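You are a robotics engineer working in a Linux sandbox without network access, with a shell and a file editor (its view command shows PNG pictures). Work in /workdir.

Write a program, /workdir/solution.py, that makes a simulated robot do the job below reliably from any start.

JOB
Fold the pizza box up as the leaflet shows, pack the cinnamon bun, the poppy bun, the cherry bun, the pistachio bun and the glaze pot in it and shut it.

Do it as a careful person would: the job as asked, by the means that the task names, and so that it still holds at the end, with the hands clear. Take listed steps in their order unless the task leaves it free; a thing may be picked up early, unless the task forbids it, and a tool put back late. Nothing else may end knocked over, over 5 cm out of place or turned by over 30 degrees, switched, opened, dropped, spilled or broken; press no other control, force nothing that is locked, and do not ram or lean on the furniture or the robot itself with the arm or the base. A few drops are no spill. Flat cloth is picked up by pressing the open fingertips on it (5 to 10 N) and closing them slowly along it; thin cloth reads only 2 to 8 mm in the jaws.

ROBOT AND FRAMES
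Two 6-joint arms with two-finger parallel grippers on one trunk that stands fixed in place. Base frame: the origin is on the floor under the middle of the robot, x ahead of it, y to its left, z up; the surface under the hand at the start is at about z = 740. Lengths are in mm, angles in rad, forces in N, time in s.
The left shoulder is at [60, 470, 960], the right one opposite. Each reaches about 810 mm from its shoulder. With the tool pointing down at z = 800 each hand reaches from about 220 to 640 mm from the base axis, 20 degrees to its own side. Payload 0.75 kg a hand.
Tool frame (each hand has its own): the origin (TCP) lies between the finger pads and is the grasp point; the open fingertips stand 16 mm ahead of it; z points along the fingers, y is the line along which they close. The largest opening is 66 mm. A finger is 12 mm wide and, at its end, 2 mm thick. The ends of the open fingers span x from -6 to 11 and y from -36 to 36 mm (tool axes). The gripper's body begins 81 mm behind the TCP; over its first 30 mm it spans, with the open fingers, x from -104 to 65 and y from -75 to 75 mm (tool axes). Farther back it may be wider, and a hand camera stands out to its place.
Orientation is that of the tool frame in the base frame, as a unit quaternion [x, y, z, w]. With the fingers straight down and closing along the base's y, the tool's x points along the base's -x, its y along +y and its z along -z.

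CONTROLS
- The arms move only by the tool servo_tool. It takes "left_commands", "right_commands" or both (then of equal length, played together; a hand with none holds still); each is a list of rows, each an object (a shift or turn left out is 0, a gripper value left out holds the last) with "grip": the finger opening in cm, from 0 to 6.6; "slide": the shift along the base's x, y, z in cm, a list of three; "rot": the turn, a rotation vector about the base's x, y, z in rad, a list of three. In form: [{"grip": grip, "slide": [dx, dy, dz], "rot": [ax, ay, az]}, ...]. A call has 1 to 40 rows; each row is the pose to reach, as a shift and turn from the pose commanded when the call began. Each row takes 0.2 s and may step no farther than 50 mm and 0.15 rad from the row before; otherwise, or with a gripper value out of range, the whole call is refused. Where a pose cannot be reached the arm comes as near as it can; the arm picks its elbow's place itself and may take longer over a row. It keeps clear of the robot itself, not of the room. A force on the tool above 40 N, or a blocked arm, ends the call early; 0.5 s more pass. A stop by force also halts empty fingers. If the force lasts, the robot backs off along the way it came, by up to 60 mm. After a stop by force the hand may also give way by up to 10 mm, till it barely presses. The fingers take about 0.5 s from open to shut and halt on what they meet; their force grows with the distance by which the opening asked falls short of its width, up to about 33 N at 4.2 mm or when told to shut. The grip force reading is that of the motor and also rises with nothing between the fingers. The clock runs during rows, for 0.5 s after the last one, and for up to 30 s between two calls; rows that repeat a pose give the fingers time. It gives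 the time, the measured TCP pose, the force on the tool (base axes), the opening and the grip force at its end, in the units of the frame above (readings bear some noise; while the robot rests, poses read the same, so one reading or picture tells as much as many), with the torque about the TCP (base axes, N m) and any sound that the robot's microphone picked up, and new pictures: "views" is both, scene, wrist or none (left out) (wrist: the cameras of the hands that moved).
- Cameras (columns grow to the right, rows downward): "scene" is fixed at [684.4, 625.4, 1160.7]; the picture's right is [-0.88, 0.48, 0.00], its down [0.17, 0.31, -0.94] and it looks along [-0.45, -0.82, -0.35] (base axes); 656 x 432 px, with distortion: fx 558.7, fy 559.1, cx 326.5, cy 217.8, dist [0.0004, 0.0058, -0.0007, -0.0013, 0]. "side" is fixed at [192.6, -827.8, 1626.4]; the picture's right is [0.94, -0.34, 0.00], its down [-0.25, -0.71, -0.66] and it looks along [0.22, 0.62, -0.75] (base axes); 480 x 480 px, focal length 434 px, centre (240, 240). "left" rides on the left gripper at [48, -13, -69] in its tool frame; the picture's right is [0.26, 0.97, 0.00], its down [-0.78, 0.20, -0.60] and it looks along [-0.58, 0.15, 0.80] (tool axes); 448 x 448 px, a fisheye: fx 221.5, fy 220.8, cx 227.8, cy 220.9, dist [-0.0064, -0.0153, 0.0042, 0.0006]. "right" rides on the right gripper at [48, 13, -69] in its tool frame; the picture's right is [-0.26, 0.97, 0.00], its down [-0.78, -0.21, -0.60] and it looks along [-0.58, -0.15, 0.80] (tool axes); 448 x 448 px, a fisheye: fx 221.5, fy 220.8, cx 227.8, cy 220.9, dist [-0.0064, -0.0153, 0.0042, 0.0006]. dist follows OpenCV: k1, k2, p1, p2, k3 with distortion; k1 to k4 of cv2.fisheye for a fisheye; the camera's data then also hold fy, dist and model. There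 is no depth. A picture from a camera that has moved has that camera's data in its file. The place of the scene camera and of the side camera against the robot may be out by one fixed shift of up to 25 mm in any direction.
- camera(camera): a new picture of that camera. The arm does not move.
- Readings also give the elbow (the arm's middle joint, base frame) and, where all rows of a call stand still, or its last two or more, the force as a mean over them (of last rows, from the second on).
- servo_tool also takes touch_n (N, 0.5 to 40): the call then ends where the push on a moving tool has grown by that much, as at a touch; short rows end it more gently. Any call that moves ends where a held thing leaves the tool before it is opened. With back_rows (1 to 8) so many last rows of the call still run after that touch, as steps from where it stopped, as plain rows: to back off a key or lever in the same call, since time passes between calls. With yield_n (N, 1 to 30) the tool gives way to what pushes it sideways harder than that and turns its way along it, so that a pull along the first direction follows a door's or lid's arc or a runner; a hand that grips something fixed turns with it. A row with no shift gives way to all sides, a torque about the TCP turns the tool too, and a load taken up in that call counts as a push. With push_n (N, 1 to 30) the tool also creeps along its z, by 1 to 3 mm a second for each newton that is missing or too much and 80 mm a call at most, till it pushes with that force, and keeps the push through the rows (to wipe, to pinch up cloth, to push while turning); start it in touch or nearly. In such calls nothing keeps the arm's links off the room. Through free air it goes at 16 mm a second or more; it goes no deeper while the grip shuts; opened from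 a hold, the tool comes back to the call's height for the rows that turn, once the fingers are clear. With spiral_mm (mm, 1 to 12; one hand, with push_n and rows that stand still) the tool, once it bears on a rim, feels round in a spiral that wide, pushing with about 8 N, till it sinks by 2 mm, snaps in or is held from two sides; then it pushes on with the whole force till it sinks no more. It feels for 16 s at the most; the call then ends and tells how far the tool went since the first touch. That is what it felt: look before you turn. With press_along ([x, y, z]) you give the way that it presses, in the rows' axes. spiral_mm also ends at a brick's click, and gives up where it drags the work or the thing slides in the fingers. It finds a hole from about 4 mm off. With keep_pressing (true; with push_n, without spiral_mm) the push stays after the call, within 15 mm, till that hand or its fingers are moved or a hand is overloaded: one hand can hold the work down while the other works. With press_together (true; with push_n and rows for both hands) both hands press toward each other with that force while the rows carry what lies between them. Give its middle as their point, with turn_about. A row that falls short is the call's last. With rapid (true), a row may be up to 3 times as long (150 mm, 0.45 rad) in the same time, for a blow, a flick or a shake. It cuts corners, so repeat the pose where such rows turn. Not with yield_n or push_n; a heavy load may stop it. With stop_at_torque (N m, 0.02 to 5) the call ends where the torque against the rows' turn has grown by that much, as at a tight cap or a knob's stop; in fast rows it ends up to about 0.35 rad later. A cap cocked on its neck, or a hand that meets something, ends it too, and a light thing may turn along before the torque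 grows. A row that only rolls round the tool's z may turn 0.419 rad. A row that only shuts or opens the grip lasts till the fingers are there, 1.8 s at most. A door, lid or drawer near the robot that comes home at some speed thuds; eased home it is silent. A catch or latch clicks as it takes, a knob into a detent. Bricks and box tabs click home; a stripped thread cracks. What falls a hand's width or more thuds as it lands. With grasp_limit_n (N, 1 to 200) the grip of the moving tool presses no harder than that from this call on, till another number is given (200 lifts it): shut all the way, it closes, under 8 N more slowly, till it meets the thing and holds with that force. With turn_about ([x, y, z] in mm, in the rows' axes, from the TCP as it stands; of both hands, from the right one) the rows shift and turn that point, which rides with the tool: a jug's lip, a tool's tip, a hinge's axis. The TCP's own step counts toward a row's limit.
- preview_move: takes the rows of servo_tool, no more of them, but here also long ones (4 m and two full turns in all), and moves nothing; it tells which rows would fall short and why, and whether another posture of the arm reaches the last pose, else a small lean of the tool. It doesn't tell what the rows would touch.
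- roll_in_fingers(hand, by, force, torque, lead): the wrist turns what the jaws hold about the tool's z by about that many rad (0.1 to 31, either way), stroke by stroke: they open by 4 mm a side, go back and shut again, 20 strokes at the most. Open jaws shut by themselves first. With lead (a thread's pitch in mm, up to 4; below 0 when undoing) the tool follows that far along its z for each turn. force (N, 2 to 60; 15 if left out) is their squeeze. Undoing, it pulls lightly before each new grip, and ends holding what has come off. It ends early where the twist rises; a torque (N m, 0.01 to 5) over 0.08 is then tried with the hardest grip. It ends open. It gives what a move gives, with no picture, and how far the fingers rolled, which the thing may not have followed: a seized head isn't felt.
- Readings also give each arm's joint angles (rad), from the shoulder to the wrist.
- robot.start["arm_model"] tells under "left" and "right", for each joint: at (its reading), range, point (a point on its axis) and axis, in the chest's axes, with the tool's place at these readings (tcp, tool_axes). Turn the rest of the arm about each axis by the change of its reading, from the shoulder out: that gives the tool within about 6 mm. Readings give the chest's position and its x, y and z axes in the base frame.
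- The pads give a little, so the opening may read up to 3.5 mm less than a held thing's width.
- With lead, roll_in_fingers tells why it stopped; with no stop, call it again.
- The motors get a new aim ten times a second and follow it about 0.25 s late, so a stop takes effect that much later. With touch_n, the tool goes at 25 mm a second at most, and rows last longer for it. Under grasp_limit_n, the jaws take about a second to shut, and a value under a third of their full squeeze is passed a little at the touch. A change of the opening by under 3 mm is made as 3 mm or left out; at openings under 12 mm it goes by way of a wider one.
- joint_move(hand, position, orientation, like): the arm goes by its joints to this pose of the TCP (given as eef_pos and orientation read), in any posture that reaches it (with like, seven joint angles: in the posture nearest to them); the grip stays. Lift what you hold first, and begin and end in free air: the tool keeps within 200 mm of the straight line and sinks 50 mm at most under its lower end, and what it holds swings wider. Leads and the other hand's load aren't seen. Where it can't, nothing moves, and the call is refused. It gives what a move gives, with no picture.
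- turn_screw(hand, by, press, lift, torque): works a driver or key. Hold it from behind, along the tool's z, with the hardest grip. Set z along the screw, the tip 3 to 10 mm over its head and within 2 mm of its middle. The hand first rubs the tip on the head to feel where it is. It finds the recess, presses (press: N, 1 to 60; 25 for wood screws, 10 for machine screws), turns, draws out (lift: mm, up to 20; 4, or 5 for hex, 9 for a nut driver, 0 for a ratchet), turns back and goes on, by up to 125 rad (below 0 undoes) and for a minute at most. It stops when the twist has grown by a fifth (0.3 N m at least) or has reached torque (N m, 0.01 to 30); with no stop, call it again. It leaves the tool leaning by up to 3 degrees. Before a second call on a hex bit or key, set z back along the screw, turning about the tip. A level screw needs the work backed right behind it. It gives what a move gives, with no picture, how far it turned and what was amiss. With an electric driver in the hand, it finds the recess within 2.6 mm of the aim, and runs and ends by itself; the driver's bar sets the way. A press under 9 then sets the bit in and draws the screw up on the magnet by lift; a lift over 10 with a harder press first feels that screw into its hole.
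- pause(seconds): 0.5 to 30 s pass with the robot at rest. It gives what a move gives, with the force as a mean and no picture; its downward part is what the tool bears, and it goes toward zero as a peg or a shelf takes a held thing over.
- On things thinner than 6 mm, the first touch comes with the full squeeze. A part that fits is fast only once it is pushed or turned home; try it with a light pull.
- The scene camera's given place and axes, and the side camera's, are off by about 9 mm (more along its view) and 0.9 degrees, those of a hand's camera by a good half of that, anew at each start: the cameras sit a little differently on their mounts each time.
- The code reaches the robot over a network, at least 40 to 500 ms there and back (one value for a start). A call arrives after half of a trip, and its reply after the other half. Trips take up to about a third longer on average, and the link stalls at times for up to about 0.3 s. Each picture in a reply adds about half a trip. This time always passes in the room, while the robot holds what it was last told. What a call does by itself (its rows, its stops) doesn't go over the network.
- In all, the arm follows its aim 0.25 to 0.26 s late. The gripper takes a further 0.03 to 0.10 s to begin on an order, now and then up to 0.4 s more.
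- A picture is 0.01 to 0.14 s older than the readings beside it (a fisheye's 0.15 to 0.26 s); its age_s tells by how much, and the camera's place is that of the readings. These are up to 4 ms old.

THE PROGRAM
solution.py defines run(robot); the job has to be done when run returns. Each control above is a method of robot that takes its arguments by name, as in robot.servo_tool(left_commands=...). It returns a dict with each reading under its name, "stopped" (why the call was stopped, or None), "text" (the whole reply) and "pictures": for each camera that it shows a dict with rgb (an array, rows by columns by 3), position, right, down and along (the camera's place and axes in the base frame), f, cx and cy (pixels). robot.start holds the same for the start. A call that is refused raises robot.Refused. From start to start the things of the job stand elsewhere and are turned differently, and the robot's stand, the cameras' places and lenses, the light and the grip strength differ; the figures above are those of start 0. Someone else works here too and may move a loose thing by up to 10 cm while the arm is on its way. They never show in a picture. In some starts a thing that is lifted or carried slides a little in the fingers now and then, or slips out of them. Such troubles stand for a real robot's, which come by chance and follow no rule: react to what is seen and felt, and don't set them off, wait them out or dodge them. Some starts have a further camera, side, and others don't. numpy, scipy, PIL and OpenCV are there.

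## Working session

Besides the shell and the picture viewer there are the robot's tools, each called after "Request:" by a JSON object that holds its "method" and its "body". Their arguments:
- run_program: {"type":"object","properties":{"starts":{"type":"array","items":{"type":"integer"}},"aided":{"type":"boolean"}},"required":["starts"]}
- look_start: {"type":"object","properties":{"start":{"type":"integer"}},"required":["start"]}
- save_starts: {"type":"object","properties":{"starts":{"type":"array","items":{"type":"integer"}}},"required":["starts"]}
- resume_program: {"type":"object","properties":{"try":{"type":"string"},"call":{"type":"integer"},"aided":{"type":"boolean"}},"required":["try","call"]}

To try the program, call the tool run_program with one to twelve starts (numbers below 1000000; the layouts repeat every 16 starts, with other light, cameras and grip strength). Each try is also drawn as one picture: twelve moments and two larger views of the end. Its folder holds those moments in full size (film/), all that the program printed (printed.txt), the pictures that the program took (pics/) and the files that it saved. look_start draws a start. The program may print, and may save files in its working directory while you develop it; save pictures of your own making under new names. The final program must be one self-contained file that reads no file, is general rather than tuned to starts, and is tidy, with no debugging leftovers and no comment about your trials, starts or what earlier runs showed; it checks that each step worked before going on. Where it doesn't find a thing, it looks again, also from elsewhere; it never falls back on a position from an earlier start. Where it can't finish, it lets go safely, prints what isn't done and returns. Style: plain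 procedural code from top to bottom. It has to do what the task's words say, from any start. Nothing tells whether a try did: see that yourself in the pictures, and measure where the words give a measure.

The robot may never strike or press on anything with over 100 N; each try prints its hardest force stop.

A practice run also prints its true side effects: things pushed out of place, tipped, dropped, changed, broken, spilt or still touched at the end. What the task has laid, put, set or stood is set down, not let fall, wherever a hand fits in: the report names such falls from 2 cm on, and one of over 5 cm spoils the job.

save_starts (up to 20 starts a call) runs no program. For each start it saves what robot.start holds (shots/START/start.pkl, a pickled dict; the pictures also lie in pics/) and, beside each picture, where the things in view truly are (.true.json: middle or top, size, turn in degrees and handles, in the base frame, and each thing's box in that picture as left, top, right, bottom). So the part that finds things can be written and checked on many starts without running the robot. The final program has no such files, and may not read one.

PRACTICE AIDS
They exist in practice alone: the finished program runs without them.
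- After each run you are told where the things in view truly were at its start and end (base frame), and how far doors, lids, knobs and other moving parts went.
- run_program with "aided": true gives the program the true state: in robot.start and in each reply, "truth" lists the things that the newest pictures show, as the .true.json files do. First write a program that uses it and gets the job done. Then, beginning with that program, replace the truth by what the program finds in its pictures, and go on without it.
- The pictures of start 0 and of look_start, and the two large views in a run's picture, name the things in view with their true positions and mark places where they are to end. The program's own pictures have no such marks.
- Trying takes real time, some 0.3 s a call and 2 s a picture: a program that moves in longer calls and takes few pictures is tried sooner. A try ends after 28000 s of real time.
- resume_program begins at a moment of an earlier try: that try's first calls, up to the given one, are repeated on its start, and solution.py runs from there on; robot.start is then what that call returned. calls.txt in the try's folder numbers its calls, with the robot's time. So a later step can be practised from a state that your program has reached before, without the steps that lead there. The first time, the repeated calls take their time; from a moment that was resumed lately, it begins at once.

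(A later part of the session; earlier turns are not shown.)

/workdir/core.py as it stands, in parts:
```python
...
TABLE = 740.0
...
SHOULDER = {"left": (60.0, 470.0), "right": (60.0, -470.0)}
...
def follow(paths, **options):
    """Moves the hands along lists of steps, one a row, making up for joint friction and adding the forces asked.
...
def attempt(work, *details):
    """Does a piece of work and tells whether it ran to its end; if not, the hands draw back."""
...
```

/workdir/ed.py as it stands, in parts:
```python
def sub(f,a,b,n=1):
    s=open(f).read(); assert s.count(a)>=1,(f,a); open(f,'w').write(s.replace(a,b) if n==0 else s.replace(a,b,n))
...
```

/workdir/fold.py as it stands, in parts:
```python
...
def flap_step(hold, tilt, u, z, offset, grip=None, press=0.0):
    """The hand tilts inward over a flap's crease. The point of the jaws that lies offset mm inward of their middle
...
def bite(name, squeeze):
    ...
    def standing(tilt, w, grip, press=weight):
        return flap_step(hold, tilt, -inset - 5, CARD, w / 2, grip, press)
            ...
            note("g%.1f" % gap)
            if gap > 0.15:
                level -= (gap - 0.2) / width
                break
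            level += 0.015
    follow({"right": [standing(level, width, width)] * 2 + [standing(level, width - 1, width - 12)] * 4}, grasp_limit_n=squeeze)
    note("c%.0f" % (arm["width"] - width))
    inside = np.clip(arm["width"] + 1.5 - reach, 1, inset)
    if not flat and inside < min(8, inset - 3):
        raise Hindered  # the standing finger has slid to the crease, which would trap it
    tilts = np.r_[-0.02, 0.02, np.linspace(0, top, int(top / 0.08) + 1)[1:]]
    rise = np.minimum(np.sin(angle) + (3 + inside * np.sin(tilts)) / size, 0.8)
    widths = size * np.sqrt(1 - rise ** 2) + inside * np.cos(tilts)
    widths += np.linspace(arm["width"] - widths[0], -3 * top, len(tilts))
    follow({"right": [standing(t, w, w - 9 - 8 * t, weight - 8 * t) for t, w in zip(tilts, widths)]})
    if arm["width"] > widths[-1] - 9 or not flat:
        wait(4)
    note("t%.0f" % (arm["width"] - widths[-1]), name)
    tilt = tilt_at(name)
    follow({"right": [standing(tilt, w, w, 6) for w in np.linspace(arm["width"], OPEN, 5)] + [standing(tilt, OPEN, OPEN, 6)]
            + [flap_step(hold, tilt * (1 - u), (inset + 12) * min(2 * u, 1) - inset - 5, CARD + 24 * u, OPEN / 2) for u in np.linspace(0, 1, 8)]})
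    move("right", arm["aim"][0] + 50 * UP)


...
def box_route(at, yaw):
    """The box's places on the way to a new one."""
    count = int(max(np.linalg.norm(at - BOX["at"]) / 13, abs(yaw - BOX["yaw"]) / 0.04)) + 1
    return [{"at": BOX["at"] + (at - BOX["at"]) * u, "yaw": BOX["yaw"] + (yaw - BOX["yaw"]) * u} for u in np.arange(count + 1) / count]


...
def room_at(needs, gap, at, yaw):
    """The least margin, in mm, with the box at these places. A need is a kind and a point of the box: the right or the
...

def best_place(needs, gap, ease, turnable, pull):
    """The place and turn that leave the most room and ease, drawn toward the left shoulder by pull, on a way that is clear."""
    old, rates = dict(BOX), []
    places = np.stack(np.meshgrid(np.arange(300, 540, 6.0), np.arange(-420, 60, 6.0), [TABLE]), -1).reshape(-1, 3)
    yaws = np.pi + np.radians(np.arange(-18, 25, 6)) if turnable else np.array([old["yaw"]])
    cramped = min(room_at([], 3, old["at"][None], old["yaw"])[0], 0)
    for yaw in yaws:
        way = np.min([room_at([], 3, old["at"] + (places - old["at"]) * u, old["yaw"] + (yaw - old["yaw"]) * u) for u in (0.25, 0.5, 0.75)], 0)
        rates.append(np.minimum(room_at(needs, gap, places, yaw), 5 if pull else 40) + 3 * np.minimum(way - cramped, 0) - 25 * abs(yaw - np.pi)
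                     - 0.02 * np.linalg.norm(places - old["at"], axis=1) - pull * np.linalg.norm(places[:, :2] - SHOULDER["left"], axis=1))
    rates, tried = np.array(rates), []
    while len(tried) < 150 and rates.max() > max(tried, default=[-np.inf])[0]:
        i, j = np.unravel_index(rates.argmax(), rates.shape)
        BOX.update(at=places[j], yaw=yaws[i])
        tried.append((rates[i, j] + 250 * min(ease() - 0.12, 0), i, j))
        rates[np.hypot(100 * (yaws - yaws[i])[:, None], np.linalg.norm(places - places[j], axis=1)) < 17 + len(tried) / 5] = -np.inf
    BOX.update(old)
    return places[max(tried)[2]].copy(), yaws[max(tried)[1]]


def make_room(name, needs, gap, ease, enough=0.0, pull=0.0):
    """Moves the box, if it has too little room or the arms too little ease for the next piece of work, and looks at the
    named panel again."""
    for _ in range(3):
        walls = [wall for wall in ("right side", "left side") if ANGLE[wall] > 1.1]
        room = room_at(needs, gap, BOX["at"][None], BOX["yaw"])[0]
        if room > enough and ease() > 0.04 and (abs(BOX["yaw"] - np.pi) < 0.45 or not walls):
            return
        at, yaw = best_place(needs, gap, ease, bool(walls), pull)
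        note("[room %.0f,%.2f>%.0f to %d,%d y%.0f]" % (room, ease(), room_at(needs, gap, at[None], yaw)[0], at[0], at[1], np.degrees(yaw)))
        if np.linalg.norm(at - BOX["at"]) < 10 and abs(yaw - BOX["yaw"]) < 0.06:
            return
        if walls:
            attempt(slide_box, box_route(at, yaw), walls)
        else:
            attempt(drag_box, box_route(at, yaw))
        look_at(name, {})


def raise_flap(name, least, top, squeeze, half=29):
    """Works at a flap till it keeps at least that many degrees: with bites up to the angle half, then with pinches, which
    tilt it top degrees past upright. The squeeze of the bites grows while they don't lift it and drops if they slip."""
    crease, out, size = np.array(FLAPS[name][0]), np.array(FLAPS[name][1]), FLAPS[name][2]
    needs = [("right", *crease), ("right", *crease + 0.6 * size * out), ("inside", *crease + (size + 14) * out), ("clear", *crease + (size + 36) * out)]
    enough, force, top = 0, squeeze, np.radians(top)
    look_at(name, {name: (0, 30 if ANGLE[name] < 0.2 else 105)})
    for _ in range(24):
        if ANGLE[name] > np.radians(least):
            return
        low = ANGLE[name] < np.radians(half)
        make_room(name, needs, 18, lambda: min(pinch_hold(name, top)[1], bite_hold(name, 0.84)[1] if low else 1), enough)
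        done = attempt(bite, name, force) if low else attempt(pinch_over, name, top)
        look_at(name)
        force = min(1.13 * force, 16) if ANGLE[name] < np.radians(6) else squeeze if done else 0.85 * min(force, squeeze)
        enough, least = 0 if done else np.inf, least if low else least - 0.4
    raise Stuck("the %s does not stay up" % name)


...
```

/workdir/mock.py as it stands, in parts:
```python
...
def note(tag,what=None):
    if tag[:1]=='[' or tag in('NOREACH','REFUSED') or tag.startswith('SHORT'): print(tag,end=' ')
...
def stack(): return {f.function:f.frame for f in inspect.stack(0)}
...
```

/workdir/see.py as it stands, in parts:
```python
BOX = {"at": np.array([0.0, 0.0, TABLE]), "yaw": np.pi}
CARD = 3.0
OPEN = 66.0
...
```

```bash
cd /workdir && cat see.py look.py
```

```text
BOX = {"at": np.array([0.0, 0.0, TABLE]), "yaw": np.pi}
CARD = 3.0
OPEN = 66.0


def whole(half):
    return half + [(-x, y) for x, y in half[::-1]]


# The blank, laid flat with the floor's middle at the origin and the lid toward +y: each panel's parent and its
# outline, which begins and ends at the ends of its crease.
PANELS = {"floor": (None, whole([(91.5, -96.5), (91.5, 96.5)])),
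          "front wall": ("floor", whole([(91.5, -96.5), (91.5, -149.5)])),
          "wall top": ("front wall", whole([(88.7, -149.5), (88.7, -156.3)])),
          "inner wall": ("wall top", whole([(88.7, -156.3), (86, -206), (67, -206), (66, -209), (34, -209), (33, -206)])),
          "back wall": ("floor", whole([(91.5, 96.5), (91.5, 149.7)])),
          "lid": ("back wall", whole([(87, 149.7), (87, 333.4)])),
          "flap": ("lid", whole([(81.5, 333.4), (70, 377.7)]))}
for word, sign in (("right", 1), ("left", -1)):
    for part, parent, outline in (
            ("side", "floor", [(91.5, -93.3), (144.5, -93.3), (144.5, 93.3), (91.5, 93.3)]),
            ("front ear", word + " side", [(94, -93.3), (94, -152.5), (132.5, -152.5), (142.5, -133), (142.5, -93.3)]),
            ("back ear", word + " side", [(94, 93.3), (94, 152.5), (132.5, 152.5), (142.5, 133), (142.5, 93.3)]),
            ("wing", "lid", [(87, 156.5), (97, 159.5), (107, 168.5), (115, 180.5), (131.5, 206.5), (131.5, 309.5), (87, 326.5)])):
        PANELS[word + " " + part] = (parent, [(sign * x, y) for x, y in outline])
ANGLE = dict.fromkeys(PANELS, 0.0)
BLANK = {}
CAL_SPREAD = np.array([0.02, 0.01, 0.02, 0.04, 0.04, 0.04, 6, 6, 3, 6, 6, 6, 0.02, 0.02, 0.02])


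def on_box(x, y, z=0.0):
    return BOX["at"] + rot_z(BOX["yaw"]) @ [x, y, z]


def box_way(x, y, z=0.0):
    return rot_z(BOX["yaw"]) @ [x, y, z]


def draw_blank():
    """Draws the flat blank as a map of panels and spreads marks along its cut edges and creases."""
    label, marks, hinges = np.full((1200, 640), -1, np.int32), [], []
    for index, (parent, outline) in enumerate(PANELS.values()):
        cv2.fillPoly(label, [np.round(2 * np.array(outline) + [320, 430]).astype(np.int32)], index)
    for index, (name, (parent, outline)) in enumerate(PANELS.items()):
        corners = np.c_[outline, np.zeros(len(outline))]
        children = [i for i, panel in enumerate(PANELS.values()) if panel[0] == name]
        for i, (a, b) in enumerate(zip(corners, np.roll(corners, -1, 0))):
            out = np.cross(unit(b - a), UP) * np.sign(cv2.contourArea(np.float32(outline), True))
            crease, count = i == len(corners) - 1, int(np.linalg.norm(b - a) / 7)
            for point in (a + (b - a) * (k + 0.5) / count for k in range(count)):
                column, row = np.round(2 * (point + 1.2 * out)[:2] + [320, 430]).astype(int)
                if label[row, column] not in children:
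                    marks.append((index, list(PANELS).index(parent) if crease and parent else index, point, out))
        hinges.append((a, np.cross(UP, out)))
    BLANK.update(zip(("panel", "partner", "point", "out"), map(np.array, zip(*marks))), label=label, hinges=hinges)


def panel_frames():
    """Axes and origin of each panel's middle plane, such that flat coordinates hold in it."""
    frames = {None: (rot_z(BOX["yaw"]), BOX["at"] + CARD / 2 * UP)}
    for (name, (parent, _)), (point, axis) in zip(PANELS.items(), BLANK["hinges"]):
        R, origin = frames[parent]
        folded = R @ cv2.Rodrigues(axis * ANGLE[name])[0]
        frames[name] = folded, origin + (R - folded) @ point
    return map(np.array, zip(*(frames[name] for name in PANELS)))


def eye(view):
    """Axes and place of the camera that took a picture."""
    arm = ARM[view["hand"]]
    tip, R = true_pose(view["hand"], view["q"])
    axes = R @ arm["mount"][0] @ cv2.Rodrigues(arm["cal"][12:])[0]
    return axes @ cv2.Rodrigues(view["nudge"][3:])[0], tip + R @ (arm["mount"][1] + arm["cal"][9:12]) + axes @ view["nudge"][:3]


def pixels(view, points):
    axes, place = eye(view)
    x, y, z = np.moveaxis((points - place) @ axes, -1, 0)
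    lens, radius = view["lens"], np.hypot(x, y) + 1e-9
    angle = np.minimum(np.arctan2(radius, z), 1.5)
    scale = angle * np.polyval(np.r_[lens["dist"][::-1], 1], angle ** 2) / radius
    return np.stack([lens["cx"] + lens["f"] * x * scale, lens["cy"] + lens["fy"] * y * scale], -1)


def sample(image, at):
    return map_coordinates(image, [at[..., 1], at[..., 0]], order=1)


def as_view(hand, q, picture):
    """Card is yellower than wood, which shows in "tint" whatever the shade; "free" is what the black hands leave of the picture."""
    rgb = picture["rgb"]
    logs = np.log(cv2.GaussianBlur(rgb.astype(np.float32), (0, 0), 0.7) + 4)
    red, green, blue = np.moveaxis(logs, -1, 0)
    black = ((red < np.log(48)) | ((red < np.log(85)) & (red - blue < 0.42))).astype(np.uint8)
    black = cv2.dilate(cv2.morphologyEx(black, cv2.MORPH_OPEN, np.ones((5, 5))), np.ones((7, 7)))
    return {"hand": hand, "q": q, "nudge": np.zeros(6), "lens": picture, "logs": logs, "free": np.float32(1 - black),
            "tint": green - red - 0.45 * (blue - green), "light": (red + green) / 2}


def card_depth(place, points):
    """How far before these points (behind them, if below zero) the line of sight from a place first meets card."""
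    axes, origins = panel_frames()
    start = np.einsum("pi,pij->pj", place - origins, axes)[:, None]
    ways = np.einsum("ni,pij->pnj", points - place, axes)
    part = -start[..., 2] / np.where(np.abs(ways[..., 2]) < 1e-6, 1e-6, ways[..., 2])
    column, row = np.moveaxis(np.clip(2 * (start + part[..., None] * ways)[..., :2] + [320.5, 430.5], 0, [639, 1199]).astype(int), -1, 0)
    met = (BLANK["label"][row, column] == np.arange(len(PANELS))[:, None]) & (part > 0)
    return (1 - np.where(met, part, np.inf).min(0)) * np.linalg.norm(points - place, axis=1)


def mark_points(index, face):
    """Marks of the blank on the card's inner (+1) or outer (-1) face; at a crease, where the two panels' faces meet."""
    axes, origins = panel_frames()
    own, normal, other = BLANK["panel"][index], axes[BLANK["panel"][index], :, 2], axes[BLANK["partner"][index], :, 2]
    mitre = (normal + other) / np.maximum(1 + (normal * other).sum(1), 0.7)[:, None]
    return origins[own] + np.einsum("nij,nj->ni", axes[own], BLANK["point"][index]) + CARD / 2 * face[:, None] * mitre


def card_points():
    """Points along all the card's edges and creases."""
    return mark_points(np.arange(len(BLANK["panel"])), np.zeros(len(BLANK["panel"])))


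def visible_marks(view, names=PANELS):
    """The marks on these panels that a picture should show: their numbers, the face on which they show, their pixels,
    the picture's direction across the edge, and whether card stands there against something else."""
    index = np.flatnonzero(np.isin(BLANK["panel"], [list(PANELS).index(name) for name in names]))
    axes, place = next(panel_frames())[BLANK["panel"][index]], eye(view)[1]
    middle, out = mark_points(index, np.zeros(len(index))), np.einsum("nij,nj->ni", axes, BLANK["out"][index])
    across = np.cross(np.cross(out, axes[:, :, 2]), middle - place)
    across *= (np.sign((across * out).sum(1)) / np.linalg.norm(across, axis=1))[:, None]
    bare = np.isinf(card_depth(place, middle + 4 * across)) & (BLANK["partner"][index] == BLANK["panel"][index])
    face = np.sign((np.where(bare[:, None], across, place - middle) * axes[:, :, 2]).sum(1))
    points = mark_points(index, face)
    at = pixels(view, points)
    along = pixels(view, points + np.cross(out, axes[:, :, 2])) - at
    normal = along[:, ::-1] * [-1, 1] / np.linalg.norm(along, axis=1)[:, None]
    normal *= np.sign(((pixels(view, points + across) - at) * normal).sum(1))[:, None]
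    facing = np.abs(((place - middle) * axes[:, :, 2]).sum(1)) / np.linalg.norm(place - middle, axis=1)
    keep = (card_depth(place, points + across) < 2 + 2 / (facing + 0.1)) & (sample(view["free"], at) > 0.99) & (np.linalg.norm(along, axis=1) > 0.2)
    keep &= (facing > 0.08) & (bare | (points[:, 2] > TABLE + 0.4 * CARD))
    return index[keep], face[keep], at[keep], normal[keep], bare[keep]


def edges_across(view, at, normal, bare, reach):
    """Offsets, up to reach pixels either way, and strengths of the edges found across each mark."""
    offsets = np.arange(-reach - 3, reach + 3.1, 0.5)
    grid = at[:, None, None] + offsets[:, None, None] * normal[:, None, None] + np.arange(-3, 3.1, 1.5)[:, None] * (normal[:, ::-1] * [-1, 1])[:, None, None]
    tint, light = sample(view["tint"], grid).mean(2), sample(view["light"], grid).mean(2)
    shading = np.maximum(gaussian_filter1d(light, 2.6, order=2) / 0.003, np.abs(gaussian_filter1d(light, 2.0, order=1)) / 0.02)
    strength = np.maximum(np.where(bare[:, None], -gaussian_filter1d(tint, 2.4, order=1) / 0.006, shading), 0)
    before, here, after = strength[:, 5:-7], strength[:, 6:-6], strength[:, 7:-5]
    peak = (here > before) & (here >= after) & (sample(view["free"], grid[:, 6:-6, 2]) > 0.99)
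    return offsets[6:-6] + peak * 0.25 * (before - after) / np.minimum(before - 2 * here + after, -1e-9), peak * here ** 3 / (0.4 + here ** 3)


def agreement(views, names=PANELS, blur=1.0):
    """For each mark of these panels in sight, how well an edge in the picture bears it out, from 0 to 1."""
    rates = []
    for view in views:
        offsets, strengths = edges_across(view, *visible_marks(view, names)[2:], int(2.5 * blur + 1))
        rates.append((strengths * np.exp(-0.5 * (offsets / blur) ** 2)).max(1))
    return np.concatenate(rates)


def fit_edges(views, unknowns, blurs, names=PANELS):
    """Adjusts unknowns, given as (holder, key, expected value, spread), till the box's edges lie on those in the pictures."""
    spread = np.array([unknown[3] for unknown in unknowns])
    for blur in blurs:
        marks = [visible_marks(view, names) for view in views]
        found = [edges_across(view, *seen[2:], int(2.5 * blur + 1)) for view, seen in zip(views, marks)]
        offsets, strengths = (np.concatenate(part) for part in zip(*found))
        slopes = []
        for holder, key, _, size in unknowns:
            holder[key] += size / 1000
            slopes.append(np.concatenate([((pixels(view, mark_points(index, face)) - at) * normal).sum(1) * 1000
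                                          for view, (index, face, at, normal, _) in zip(views, marks)]))
            holder[key] -= size / 1000
        slopes, change = np.array(slopes).T, np.zeros(len(unknowns))
        pull = np.array([expected - holder[key] for holder, key, expected, _ in unknowns]) / spread
        for _ in range(5):
            weights = strengths * np.exp(-0.5 * ((offsets - (slopes @ change)[:, None]) / blur) ** 2)
            total = weights.sum(1)
            weighted = slopes.T * (total / (total + 0.15) / (2 * blur) ** 2)
            change = np.linalg.solve(weighted @ slopes + np.eye(len(change)), weighted @ ((weights * offsets).sum(1) / (total + 1e-9)) + pull)
        for (holder, key, _, size), part in zip(unknowns, change):
            holder[key] += part * size


def box_unknowns():
    return [(BOX["at"], 0, BOX["at"][0], 30.0), (BOX["at"], 1, BOX["at"][1], 30.0), (BOX, "yaw", BOX["yaw"], 0.2)]


def nudge_unknowns(views, shift, swing):
    return [(view["nudge"], i, 0.0, shift if i < 3 else swing) for view in views for i in range(6)]


def search_box(views, reach, swing, stride, count=1):
    """The places and turns, around the box's last known one, with the best contrast of tint along its outline."""
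    steps = np.arange(-reach, reach + 1, stride)
    shifts = np.stack(np.meshgrid(steps, steps, [0]), -1).reshape(-1, 1, 3)
    turns, score, places = np.arange(-swing, swing + 1e-3, stride / 220), 0, []
    for view in views:
        index = np.arange(0, len(BLANK["panel"]), 2)
        middle = mark_points(index, np.zeros(len(index)))
        out = stride * np.einsum("nij,nj->ni", next(panel_frames())[BLANK["panel"][index]], BLANK["out"][index])
        place = eye(view)[1] if reach < 150 else BOX["at"] + 1e4 * UP
        outline = np.isinf(card_depth(place, middle + out)) & np.isfinite(card_depth(place, middle - out))
        tint, rates = np.where(view["free"] > 0, cv2.GaussianBlur(view["tint"], (0, 0), 1.2), np.nan), []
        for angle in turns:
            inside, outside = (pixels(view, (points[outline] - BOX["at"]) @ rot_z(angle).T + BOX["at"] + shifts) for points in (middle - out, middle + out))
            inside, outside = (cv2.remap(tint, np.float32(at), None, cv2.INTER_NEAREST, borderValue=np.nan) for at in (inside, outside))
            rates.append(np.nansum(np.clip((inside - outside) / 0.07, -1, 1) - 0.2, axis=1))
        score = score + np.array(rates)
    for _ in range(count):
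        i, j = np.unravel_index(score.argmax(), score.shape)
        places.append({"at": BOX["at"] + shifts[j, 0], "yaw": (BOX["yaw"] + turns[i]) % (2 * np.pi)})
        score[np.hypot(200 * (turns - turns[i])[:, None], np.linalg.norm(shifts[:, 0] - shifts[j, 0], axis=1)) < 2.6 * stride] = -np.inf
    return places


def view_pose(target, slope, heading, distance):
    """The pose from which a hand's camera sees a point clear of the fingers; slope is the run of its sight per unit of fall."""
    R = tool_axes(np.r_[0.7 * np.asarray(slope), -1], (np.cos(heading), np.sin(heading), 0)) @ rot_y(0.12)
    return target - distance * unit(np.r_[slope, -1]) - R @ [48, 0, -85], R


def over_card():
    """A height at which a hand passes over the box."""
    return max(TABLE + 130, card_points()[:, 2].max() + 40)


def view_poses(hand, poses):
    """Those of the poses that a hand can take up, clear of the box and of the other hand."""
    (other, R_other), card = ARM["left" if hand == "right" else "right"]["aim"][:2], card_points()

    def possible(tip, R):
        lowest = card[np.linalg.norm(card[:, :2] - tip[:2], axis=1) < 170, 2].max(initial=TABLE + 60) + 30
        apart = min(np.linalg.norm(tip - a * R[:, 2] - other + b * R_other[:, 2]) for a, b in product((0, 130, 215), repeat=2))
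        return tip[2] > lowest and 260 < tip[0] < 420 + (tip[2] - TABLE) and apart > 230 and leeway(hand, [(tip, R), (tip + 30 * UP, R)]) > 0.03
    return [pose for pose in poses if possible(*pose)]


def photograph(hand, pose=None):
    if pose:
        attempt(travel, hand, *pose, OPEN, over_card())
    wait(0.6)
    return as_view(hand, ARM[hand]["q"], NOW["robot"].camera(camera=hand)["pictures"][hand])


def park(hand):
    place = np.array([340, 400, TABLE + 220] if hand == "left" else [340, -480, max(TABLE + 220, over_card())])
    for _ in range(3):
        if np.linalg.norm(ARM[hand]["aim"][0] - place) > 1:
            attempt(travel, hand, place, tool_axes(-UP, (0, 1, 0)), None, over_card())


def use_hand(hand):
    park("left" if hand == "right" else "right")
    return hand


def align(view):
    """Shifts the camera of a picture, whose place is known only roughly, till it shows the box where that is thought to be.
    Tells how well it then does."""
    (axes, place), fits = eye(view), []
    for guess in [BOX] + search_box([view], 60, 0.1, 10, 4):
        back = rot_z(BOX["yaw"] - guess["yaw"])
        view["nudge"][:] = np.r_[(BOX["at"] + back @ (place - guess["at"]) - place) @ axes, turn_between(np.eye(3), axes.T @ back @ axes)]
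        fit_edges([view], nudge_unknowns([view], 20, 0.06), (14, 10, 7, 5, 3, 2, 1.5))
        rates = agreement([view])
        fits.append((rates.sum() / max(len(rates), 150), tuple(view["nudge"])))
        if fits[-1][0] > 0.5:
            break
    view["nudge"][:] = max(fits)[1]
    return max(fits)[0]


def calibrate(hand, span, count):
    """Learns how a hand and its camera truly lie from pictures of the box, taken from many sides; span is the stretch of
    the box to look at. The right hand also settles where the box is. Returns the pictures, or none if they disagree."""
    arm, views, chance = ARM[hand], [], np.random.default_rng(0)
    unknowns = [(arm["cal"], i, 0.0, spread) for i, spread in enumerate(CAL_SPREAD)] + (box_unknowns() if hand == "right" else [])
    for _ in range(2 * count):
        poses = [view_pose(on_box(chance.uniform(-40, 40), chance.uniform(*span)), chance.uniform(-0.75, 0.75, 2),
                           chance.uniform(0, 2 * np.pi), chance.uniform(215, 300)) for _ in range(150)]
        poses = [pose for pose in view_poses(hand, poses) if abs(joints_for(hand, *pose)[5]) < 2.3][:25]
        taken = np.array([view["q"] for view in views] or [arm["q"]])
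        view = photograph(hand, max(poses, key=lambda pose: np.linalg.norm((joints_for(hand, *pose) - taken) * [3, 3, 2, 2, 2, 0.6], axis=1).min()))
        fit = align(view)
        note("%.0f" % (100 * fit))
        if fit > 0.3:
            views.append(view)
        if len(views) == count:
            break
    if len(views) < count:
        return []
    alone = np.array([agreement([view]).mean() for view in views])
    for slack, blurs in ((4, (2, 2)), (1, (2, 1.5, 1.2, 1))):
        fit_edges(views, unknowns + nudge_unknowns(views, 0.5 * slack, 0.003 * slack), blurs)
    together = np.array([agreement([view]).mean() for view in views]) / alone
    note("\n%s" % np.round(100 * np.sort(together)[:5]))
    if (together < 0.75).sum() > 2 or (np.abs(arm["cal"]) > 5 * CAL_SPREAD).any():
        arm["cal"][:], views = 0, []
    arm["aim"] = true_pose(hand)
    return views


def family(name):
    """A panel and all that hangs on it."""
    return [name] + [member for child, (parent, _) in PANELS.items() if parent == name for member in family(child)]


def scan_angle(views, name, low, high):
    """Sets a crease to the angle, in degrees between low and high, that the pictures bear out best."""
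    rated = []
    for ANGLE[name] in np.radians(np.arange(low, high + 1, 3)):
        rated.append(((agreement(views, family(name), 1.5) - 0.3).sum(), ANGLE[name]))
    ANGLE[name] = max(rated)[1]


def track(views, ranges):
    """Fits the box's place and its creases to pictures; the creases in ranges may have changed a lot. Tells whether it fits."""
    place, angles, fits = dict(BOX), dict(ANGLE), []
    steady = [name for name in PANELS if not any(name in family(loose) for loose in ranges)]
    for search in ((36, 0.11, 6), None, (120, 0.5, 10, 5)):
        BOX.update(place)
        ANGLE.update(angles)
        for guess in search_box(views, *search) if search else [place]:
            BOX.update(guess, at=guess["at"].copy())
            ANGLE.update(angles)
            for view in views:
                view["nudge"][:] = 0
            fit_edges(views, box_unknowns(), (9, 6, 4, 2.5, 1.5), steady)
            for name, (low, high) in ranges.items():
                scan_angle(views, name, low, high)
            creases = [(ANGLE, name, angle, 0.1 if name in ranges else 0.04) for name, angle in ANGLE.items() if name in ranges or angle > 0.05]
            fit_edges(views, box_unknowns() + creases + nudge_unknowns(views, 0.7, 0.004), (2.5, 1.5, 1.2, 1))
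            rates = agreement(views)
            fits.append((rates.sum() / max(len(rates), 100) / NOW["usual fit"], len(fits), dict(BOX), dict(ANGLE)))
            if fits[-1][0] > 0.88:
                break
        if max(fits)[0] > 0.88:
            break
    fit, _, found, found_angles = max(fits)
    NOW["fit"] = fit, len(fits)
    BOX.update(found if fit > 0.72 else place)
    ANGLE.update(found_angles if fit > 0.72 else angles)
    NOW["usual fit"] *= fit ** 0.3 if fit > 0.72 else 1
    return fit > 0.72


def take_views(hand, target, slopes, distance=250):
    """Pictures of a point from about these directions, or from the nearest different ones that the hand can get to."""
    views, used = [], []
    shifts = sorted(product(np.arange(-6, 7) / 4, repeat=2), key=np.linalg.norm)
    for wanted in slopes:
        for slope in wanted[:2] + shifts:
            if np.linalg.norm(slope) < 1.1 and all(np.linalg.norm(slope - other) > 0.5 for other in used):
                poses = view_poses(hand, [view_pose(target, slope, heading, distance + further) for heading in np.arange(12) * np.pi / 6 for further in (0, 50)])
                if poses:
                    views.append(photograph(hand, min(poses, key=lambda pose: pose[0][2] / 400 + np.abs(joints_for(hand, *pose) - ARM[hand]["q"]).max() / 10)))
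                    used.append(slope)
                    break
    return views


def look_at(name, ranges=None, busy=False):
    """Finds the box again from two pictures of one of its panels, and that panel's angle; looks from elsewhere if need be.
    The left hand makes way unless it is busy."""
    hand = "right" if busy else use_hand("right")
    ranges = {name: (0, 105)} if ranges is None else ranges
    outline = np.array(PANELS[name][1])
    for distance, spin in ((250, 0), (330, 0.8), (330, -2.4)):
        target = on_box(*np.clip(outline.mean(0), [-100, -110], [100, 340]), over_card() - TABLE - 115)
        out = rot_z(spin) @ box_way(*np.cross(BLANK["hinges"][list(PANELS).index(name)][1], UP))
        along = np.cross(UP, out)
        along *= np.sign(along[:2] @ (target[:2] - SHOULDER[hand]))
        note("", ("look", name))
        views = take_views(hand, target, (-0.65 * out + 0.15 * along, 0.3 * out + 0.6 * along), distance)
        if views and track(views, ranges):
            return views
    raise Stuck("the box is not to be seen")


GROUND = np.stack(np.meshgrid(np.arange(100, 800, 4.0), np.arange(-900, 500, 4.0), [TABLE]), -1)[:, :, 0]
CHART = {}


def chart_table(views):
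    """Maps how far each spot lies inside the table's edge, and how far from anything but the box that is on it."""
    hues, under = [], np.zeros(GROUND.shape[:2], bool)
    for view in views:
        at, place = np.float32(pixels(view, GROUND)), eye(view)[1]
        card = np.isfinite(card_depth(place, GROUND.reshape(-1, 3))).reshape(under.shape)
        card = cv2.dilate(card.astype(np.uint8), np.ones((5, 5))) > 0
        hidden = card | (sample(view["free"], at) < 0.99) | (np.linalg.norm(GROUND - place, axis=2) > 2.2 * (place[2] - TABLE))
        hues.append(np.ma.array(np.diff(cv2.remap(view["logs"], at, None, cv2.INTER_LINEAR)), mask=np.dstack([hidden] * 2)))
        under |= card
    hue = np.ma.median(np.ma.stack(hues), 0).filled(np.nan)
    wood = (np.abs(hue - np.nanmedian(hue[under], 0) + [0, 0.05]) < [0.11, 0.18]).all(2)
    parts = cv2.connectedComponents(cv2.morphologyEx(wood.astype(np.uint8), cv2.MORPH_OPEN, np.ones((4, 4))) | (under & np.isnan(hue[..., 0])))[1]
    joined = parts == np.bincount(parts[parts > 0]).argmax()
    table = cv2.fillConvexPoly(np.zeros(under.shape, np.uint8), cv2.convexHull(cv2.findNonZero((joined & wood).astype(np.uint8))), 1)
    things = cv2.morphologyEx(cv2.erode(table, np.ones((7, 7))) & ~joined, cv2.MORPH_OPEN, np.ones((3, 3)))
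    CHART["inside"] = 4 * (cv2.distanceTransform(table, cv2.DIST_L2, 5) - cv2.distanceTransform(1 - table, cv2.DIST_L2, 5))
    CHART["clear"] = 4 * (cv2.distanceTransform(1 - things, cv2.DIST_L2, 5) - cv2.distanceTransform(things, cv2.DIST_L2, 5))


def charted(kind, points):
    return sample(CHART[kind] + 500, (points[..., :2] - GROUND[0, 0, :2]) / 4) - 500


def find_box():
    """Finds the flat blank, calibrates the right hand against it and charts the table."""
    hand, down = use_hand("right"), tool_axes(-UP, (0, 1, 0)) @ rot_y(-0.1)
    for middle in (-200, -120, -280, -200):
        survey = [photograph(hand, (np.array([400, y, TABLE + 290]), down @ rot_x(roll))) for y, roll in ((-450, 0.1), (-130, -0.35), (middle, 0))]
        BOX.update(at=np.array([420.0, middle + 50, TABLE]), yaw=np.pi)
        BOX.update(search_box(survey[2:], 220, np.pi, 14)[0])
        views = calibrate(hand, (-100, 250), 13)
        if views:
            NOW["usual fit"] = agreement(views).mean()
            return chart_table(survey + views)
    raise Stuck("the blank is not to be seen")
```

```bash
cd /workdir && mkdir -p keep/079 && cp core.py see.py look.py fold.py pack.py main.py dbg.py keep/079/ && cat ed.py && python3 - <<'E'
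from ed import *
sub('fold.py','''    if not flat and inside < min(8, inset - 3):
        raise Hindered  # the standing finger has slid to the crease, which would trap it
''','')
sub('fold.py','''    follow({"right": [standing(tilt, w, w, 6) for w in np.linspace(arm["width"], OPEN, 5)] + [standing(tilt, OPEN, OPEN, 6)]
            + [flap_step(hold, tilt * (1 - u), (inset + 12) * min(2 * u, 1) - inset - 5, CARD + 24 * u, OPEN / 2) for u in np.linspace(0, 1, 8)]})
''','''    opening = [standing(tilt, w, w, 6) for w in np.linspace(arm["width"], OPEN, 5)] + [standing(tilt, OPEN, OPEN, 6)]
    rising = [flap_step(hold, tilt, -inset - 5, CARD + z, OPEN / 2) for z in (0, 6, 12, 17)]  # the crease would trap a finger dragged over it
    righting = [flap_step(hold, tilt * (1 - u), (inset + 12) * min(2 * u, 1) - inset - 5, CARD + 17 + 12 * u, OPEN / 2) for u in np.arange(1, 8) / 7]
    follow({"right": opening + rising + righting})
''')
sub('fold.py','''tilt it top degrees past upright. The squeeze of the bites grows while they don't lift it and drops if they slip."""''','''tilt it top degrees past upright. The squeeze of the bites grows while they don't lift it."""''')
sub('fold.py','''else squeeze if done else 0.85 * min(force, squeeze)''','''else squeeze''')
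s=open('fold.py').read()
a=s.index('def best_place'); b=s.index('def make_room')
new='''def best_place(needs, gap, ease, turnable, pull):
    """The place and turn that leave the most room and ease, drawn toward the left shoulder by pull, on a way that is clear;
    None if the box stands about as well where it is."""
    old = dict(BOX)
    places = np.stack(np.meshgrid(np.arange(300, 540, 6.0), np.arange(-420, 60, 6.0), [TABLE]), -1).reshape(-1, 3)
    yaws = np.pi + np.radians(np.arange(-18, 25, 6)) if turnable else np.array([old["yaw"]])
    cramped = min(room_at([], 3, old["at"][None], old["yaw"])[0], 0)

    def rate(at, yaw):
        way = np.min([room_at([], 3, old["at"] + (at - old["at"]) * u, old["yaw"] + (yaw - old["yaw"]) * u) for u in (0.25, 0.5, 0.75)], 0)
        return (np.minimum(room_at(needs, gap, at, yaw), 5 if pull else 40) + 3 * np.minimum(way - cramped, 0) - 25 * abs(yaw - np.pi)
                - 0.02 * np.linalg.norm(at - old["at"], axis=1) - pull * np.linalg.norm(at[:, :2] - SHOULDER["left"], axis=1))
    rates = np.array([rate(places, yaw) for yaw in yaws])
    best, found = rate(old["at"][None], old["yaw"])[0] + 250 * min(ease() - 0.12, 0) + 5, None
    for tries in range(150):
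        i, j = np.unravel_index(rates.argmax(), rates.shape)
        if rates[i, j] <= best:
            break
        BOX.update(at=places[j], yaw=yaws[i])
        eased = rates[i, j] + 250 * min(ease() - 0.12, 0)
        if eased > best:
            best, found = eased, (places[j].copy(), yaws[i])
        rates[np.hypot(100 * (yaws - yaws[i])[:, None], np.linalg.norm(places - places[j], axis=1)) < 17 + tries / 5] = -np.inf
    BOX.update(old)
    return found


'''
open('fold.py','w').write(s[:a]+new+s[b:])
sub('fold.py','''        at, yaw = best_place(needs, gap, ease, bool(walls), pull)
        note("[room %.0f,%.2f>%.0f to %d,%d y%.0f]" % (room, ease(), room_at(needs, gap, at[None], yaw)[0], at[0], at[1], np.degrees(yaw)))
        if np.linalg.norm(at - BOX["at"]) < 10 and abs(yaw - BOX["yaw"]) < 0.06:
            return
        if walls:
            attempt(slide_box, box_route(at, yaw), walls)
        else:
            attempt(drag_box, box_route(at, yaw))
''','''        place = best_place(needs, gap, ease, bool(walls), pull)
        note("[room %.0f,%.2f%s]" % (room, ease(), ">%.0f to %d,%d y%.0f" % (room_at(needs, gap, place[0][None], place[1])[0], *place[0][:2], np.degrees(place[1])) if place else ""))
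        if place is None:
            return
        if walls:
            attempt(slide_box, box_route(*place), walls)
        else:
            attempt(drag_box, box_route(*place))
''')
E
sed -n '/^def make_room/,/^def turn_ear_in/p' fold.py; ./mk.sh tmp/r.py; time python3 mock.py 078_start103 | tail -30
```

```text
def sub(f,a,b,n=1):
    s=open(f).read(); assert s.count(a)>=1,(f,a); open(f,'w').write(s.replace(a,b) if n==0 else s.replace(a,b,n))
def cut(f,a,b,new):
    s=open(f).read(); i=s.index(a); j=s.index(b,i) if b else len(s); open(f,'w').write(s[:i]+new+s[j:])
def make_room(name, needs, gap, ease, enough=0.0, pull=0.0):
    """Moves the box, if it has too little room or the arms too little ease for the next piece of work, and looks at the
    named panel again."""
    for _ in range(3):
        walls = [wall for wall in ("right side", "left side") if ANGLE[wall] > 1.1]
        room = room_at(needs, gap, BOX["at"][None], BOX["yaw"])[0]
        if room > enough and ease() > 0.04 and (abs(BOX["yaw"] - np.pi) < 0.45 or not walls):
            return
        place = best_place(needs, gap, ease, bool(walls), pull)
        note("[room %.0f,%.2f%s]" % (room, ease(), ">%.0f to %d,%d y%.0f" % (room_at(needs, gap, place[0][None], place[1])[0], *place[0][:2], np.degrees(place[1])) if place else ""))
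        if place is None:
            return
        if walls:
            attempt(slide_box, box_route(*place), walls)
        else:
            attempt(drag_box, box_route(*place))
        look_at(name, {})


def raise_flap(name, least, top, squeeze, half=29):
    """Works at a flap till it keeps at least that many degrees: with bites up to the angle half, then with pinches, which
    tilt it top degrees past upright. The squeeze of the bites grows while they don't lift it."""
    crease, out, size = np.array(FLAPS[name][0]), np.array(FLAPS[name][1]), FLAPS[name][2]
    needs = [("right", *crease), ("right", *crease + 0.6 * size * out), ("inside", *crease + (size + 14) * out), ("clear", *crease + (size + 36) * out)]
    enough, force, top = 0, squeeze, np.radians(top)
    look_at(name, {name: (0, 30 if ANGLE[name] < 0.2 else 105)})
    for _ in range(24):
        if ANGLE[name] > np.radians(least):
            return
        low = ANGLE[name] < np.radians(half)
        make_room(name, needs, 18, lambda: min(pinch_hold(name, top)[1], bite_hold(name, 0.84)[1] if low else 1), enough)
        done = attempt(bite, name, force) if low else attempt(pinch_over, name, top)
        look_at(name)
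        force = min(1.13 * force, 16) if ANGLE[name] < np.radians(6) else squeeze
        enough, least = 0 if done else np.inf, least if low else least - 0.4
    raise Stuck("the %s does not stay up" % name)


def turn_ear_in(name):
|2 rs0 |2 rs18 |2 rs36 |2 rs87 |2 ls0 |2 ls18 |2 ls36 |2 ls87 |2 rfe0 |2 rfe80 rs87 |2 lfe0 |2 lfe80 ls87 |2 lbe0 |2 lbe80 ls87 |2 rbe0 |2 rbe80 rs87 |2 wt0 |2 wt18 |2 wt36 |2 wt40 |2 wt60 [room -89,-1.00>16 to 354,-138 y180] |2 [room 16,0.11] |2 |2 fw90 |2 f0 |2 f18 |2 f36 |2 f87 |2 rw0 [room -44,-0.33>44 to 438,-378 y180] |2 |2 rw18 |2 rw36 |2 rw87 |2 lw0 [room 36,-0.10>40 to 384,-420 y192] |2 |2 lw18 |2 lw36 |2 lw87 |2 f87 [room 41,-1.00>4 to 330,-78 y180] |2 [room 4,0.12] [cin r 0.099 l0.30] [pop l 0.048 l0.42] [che l 0.061 l0.42] [pis l 0.094 l0.00] [gla l 0.109 l-0.30] |2 |2 |2 bw21 l0 |2 l90 
END layout 7 calls 700 t 1347 cpu 26 box [330. -78. 740.] 180
real	0m26.835s
user	0m25.570s
sys	0m0.988s
```

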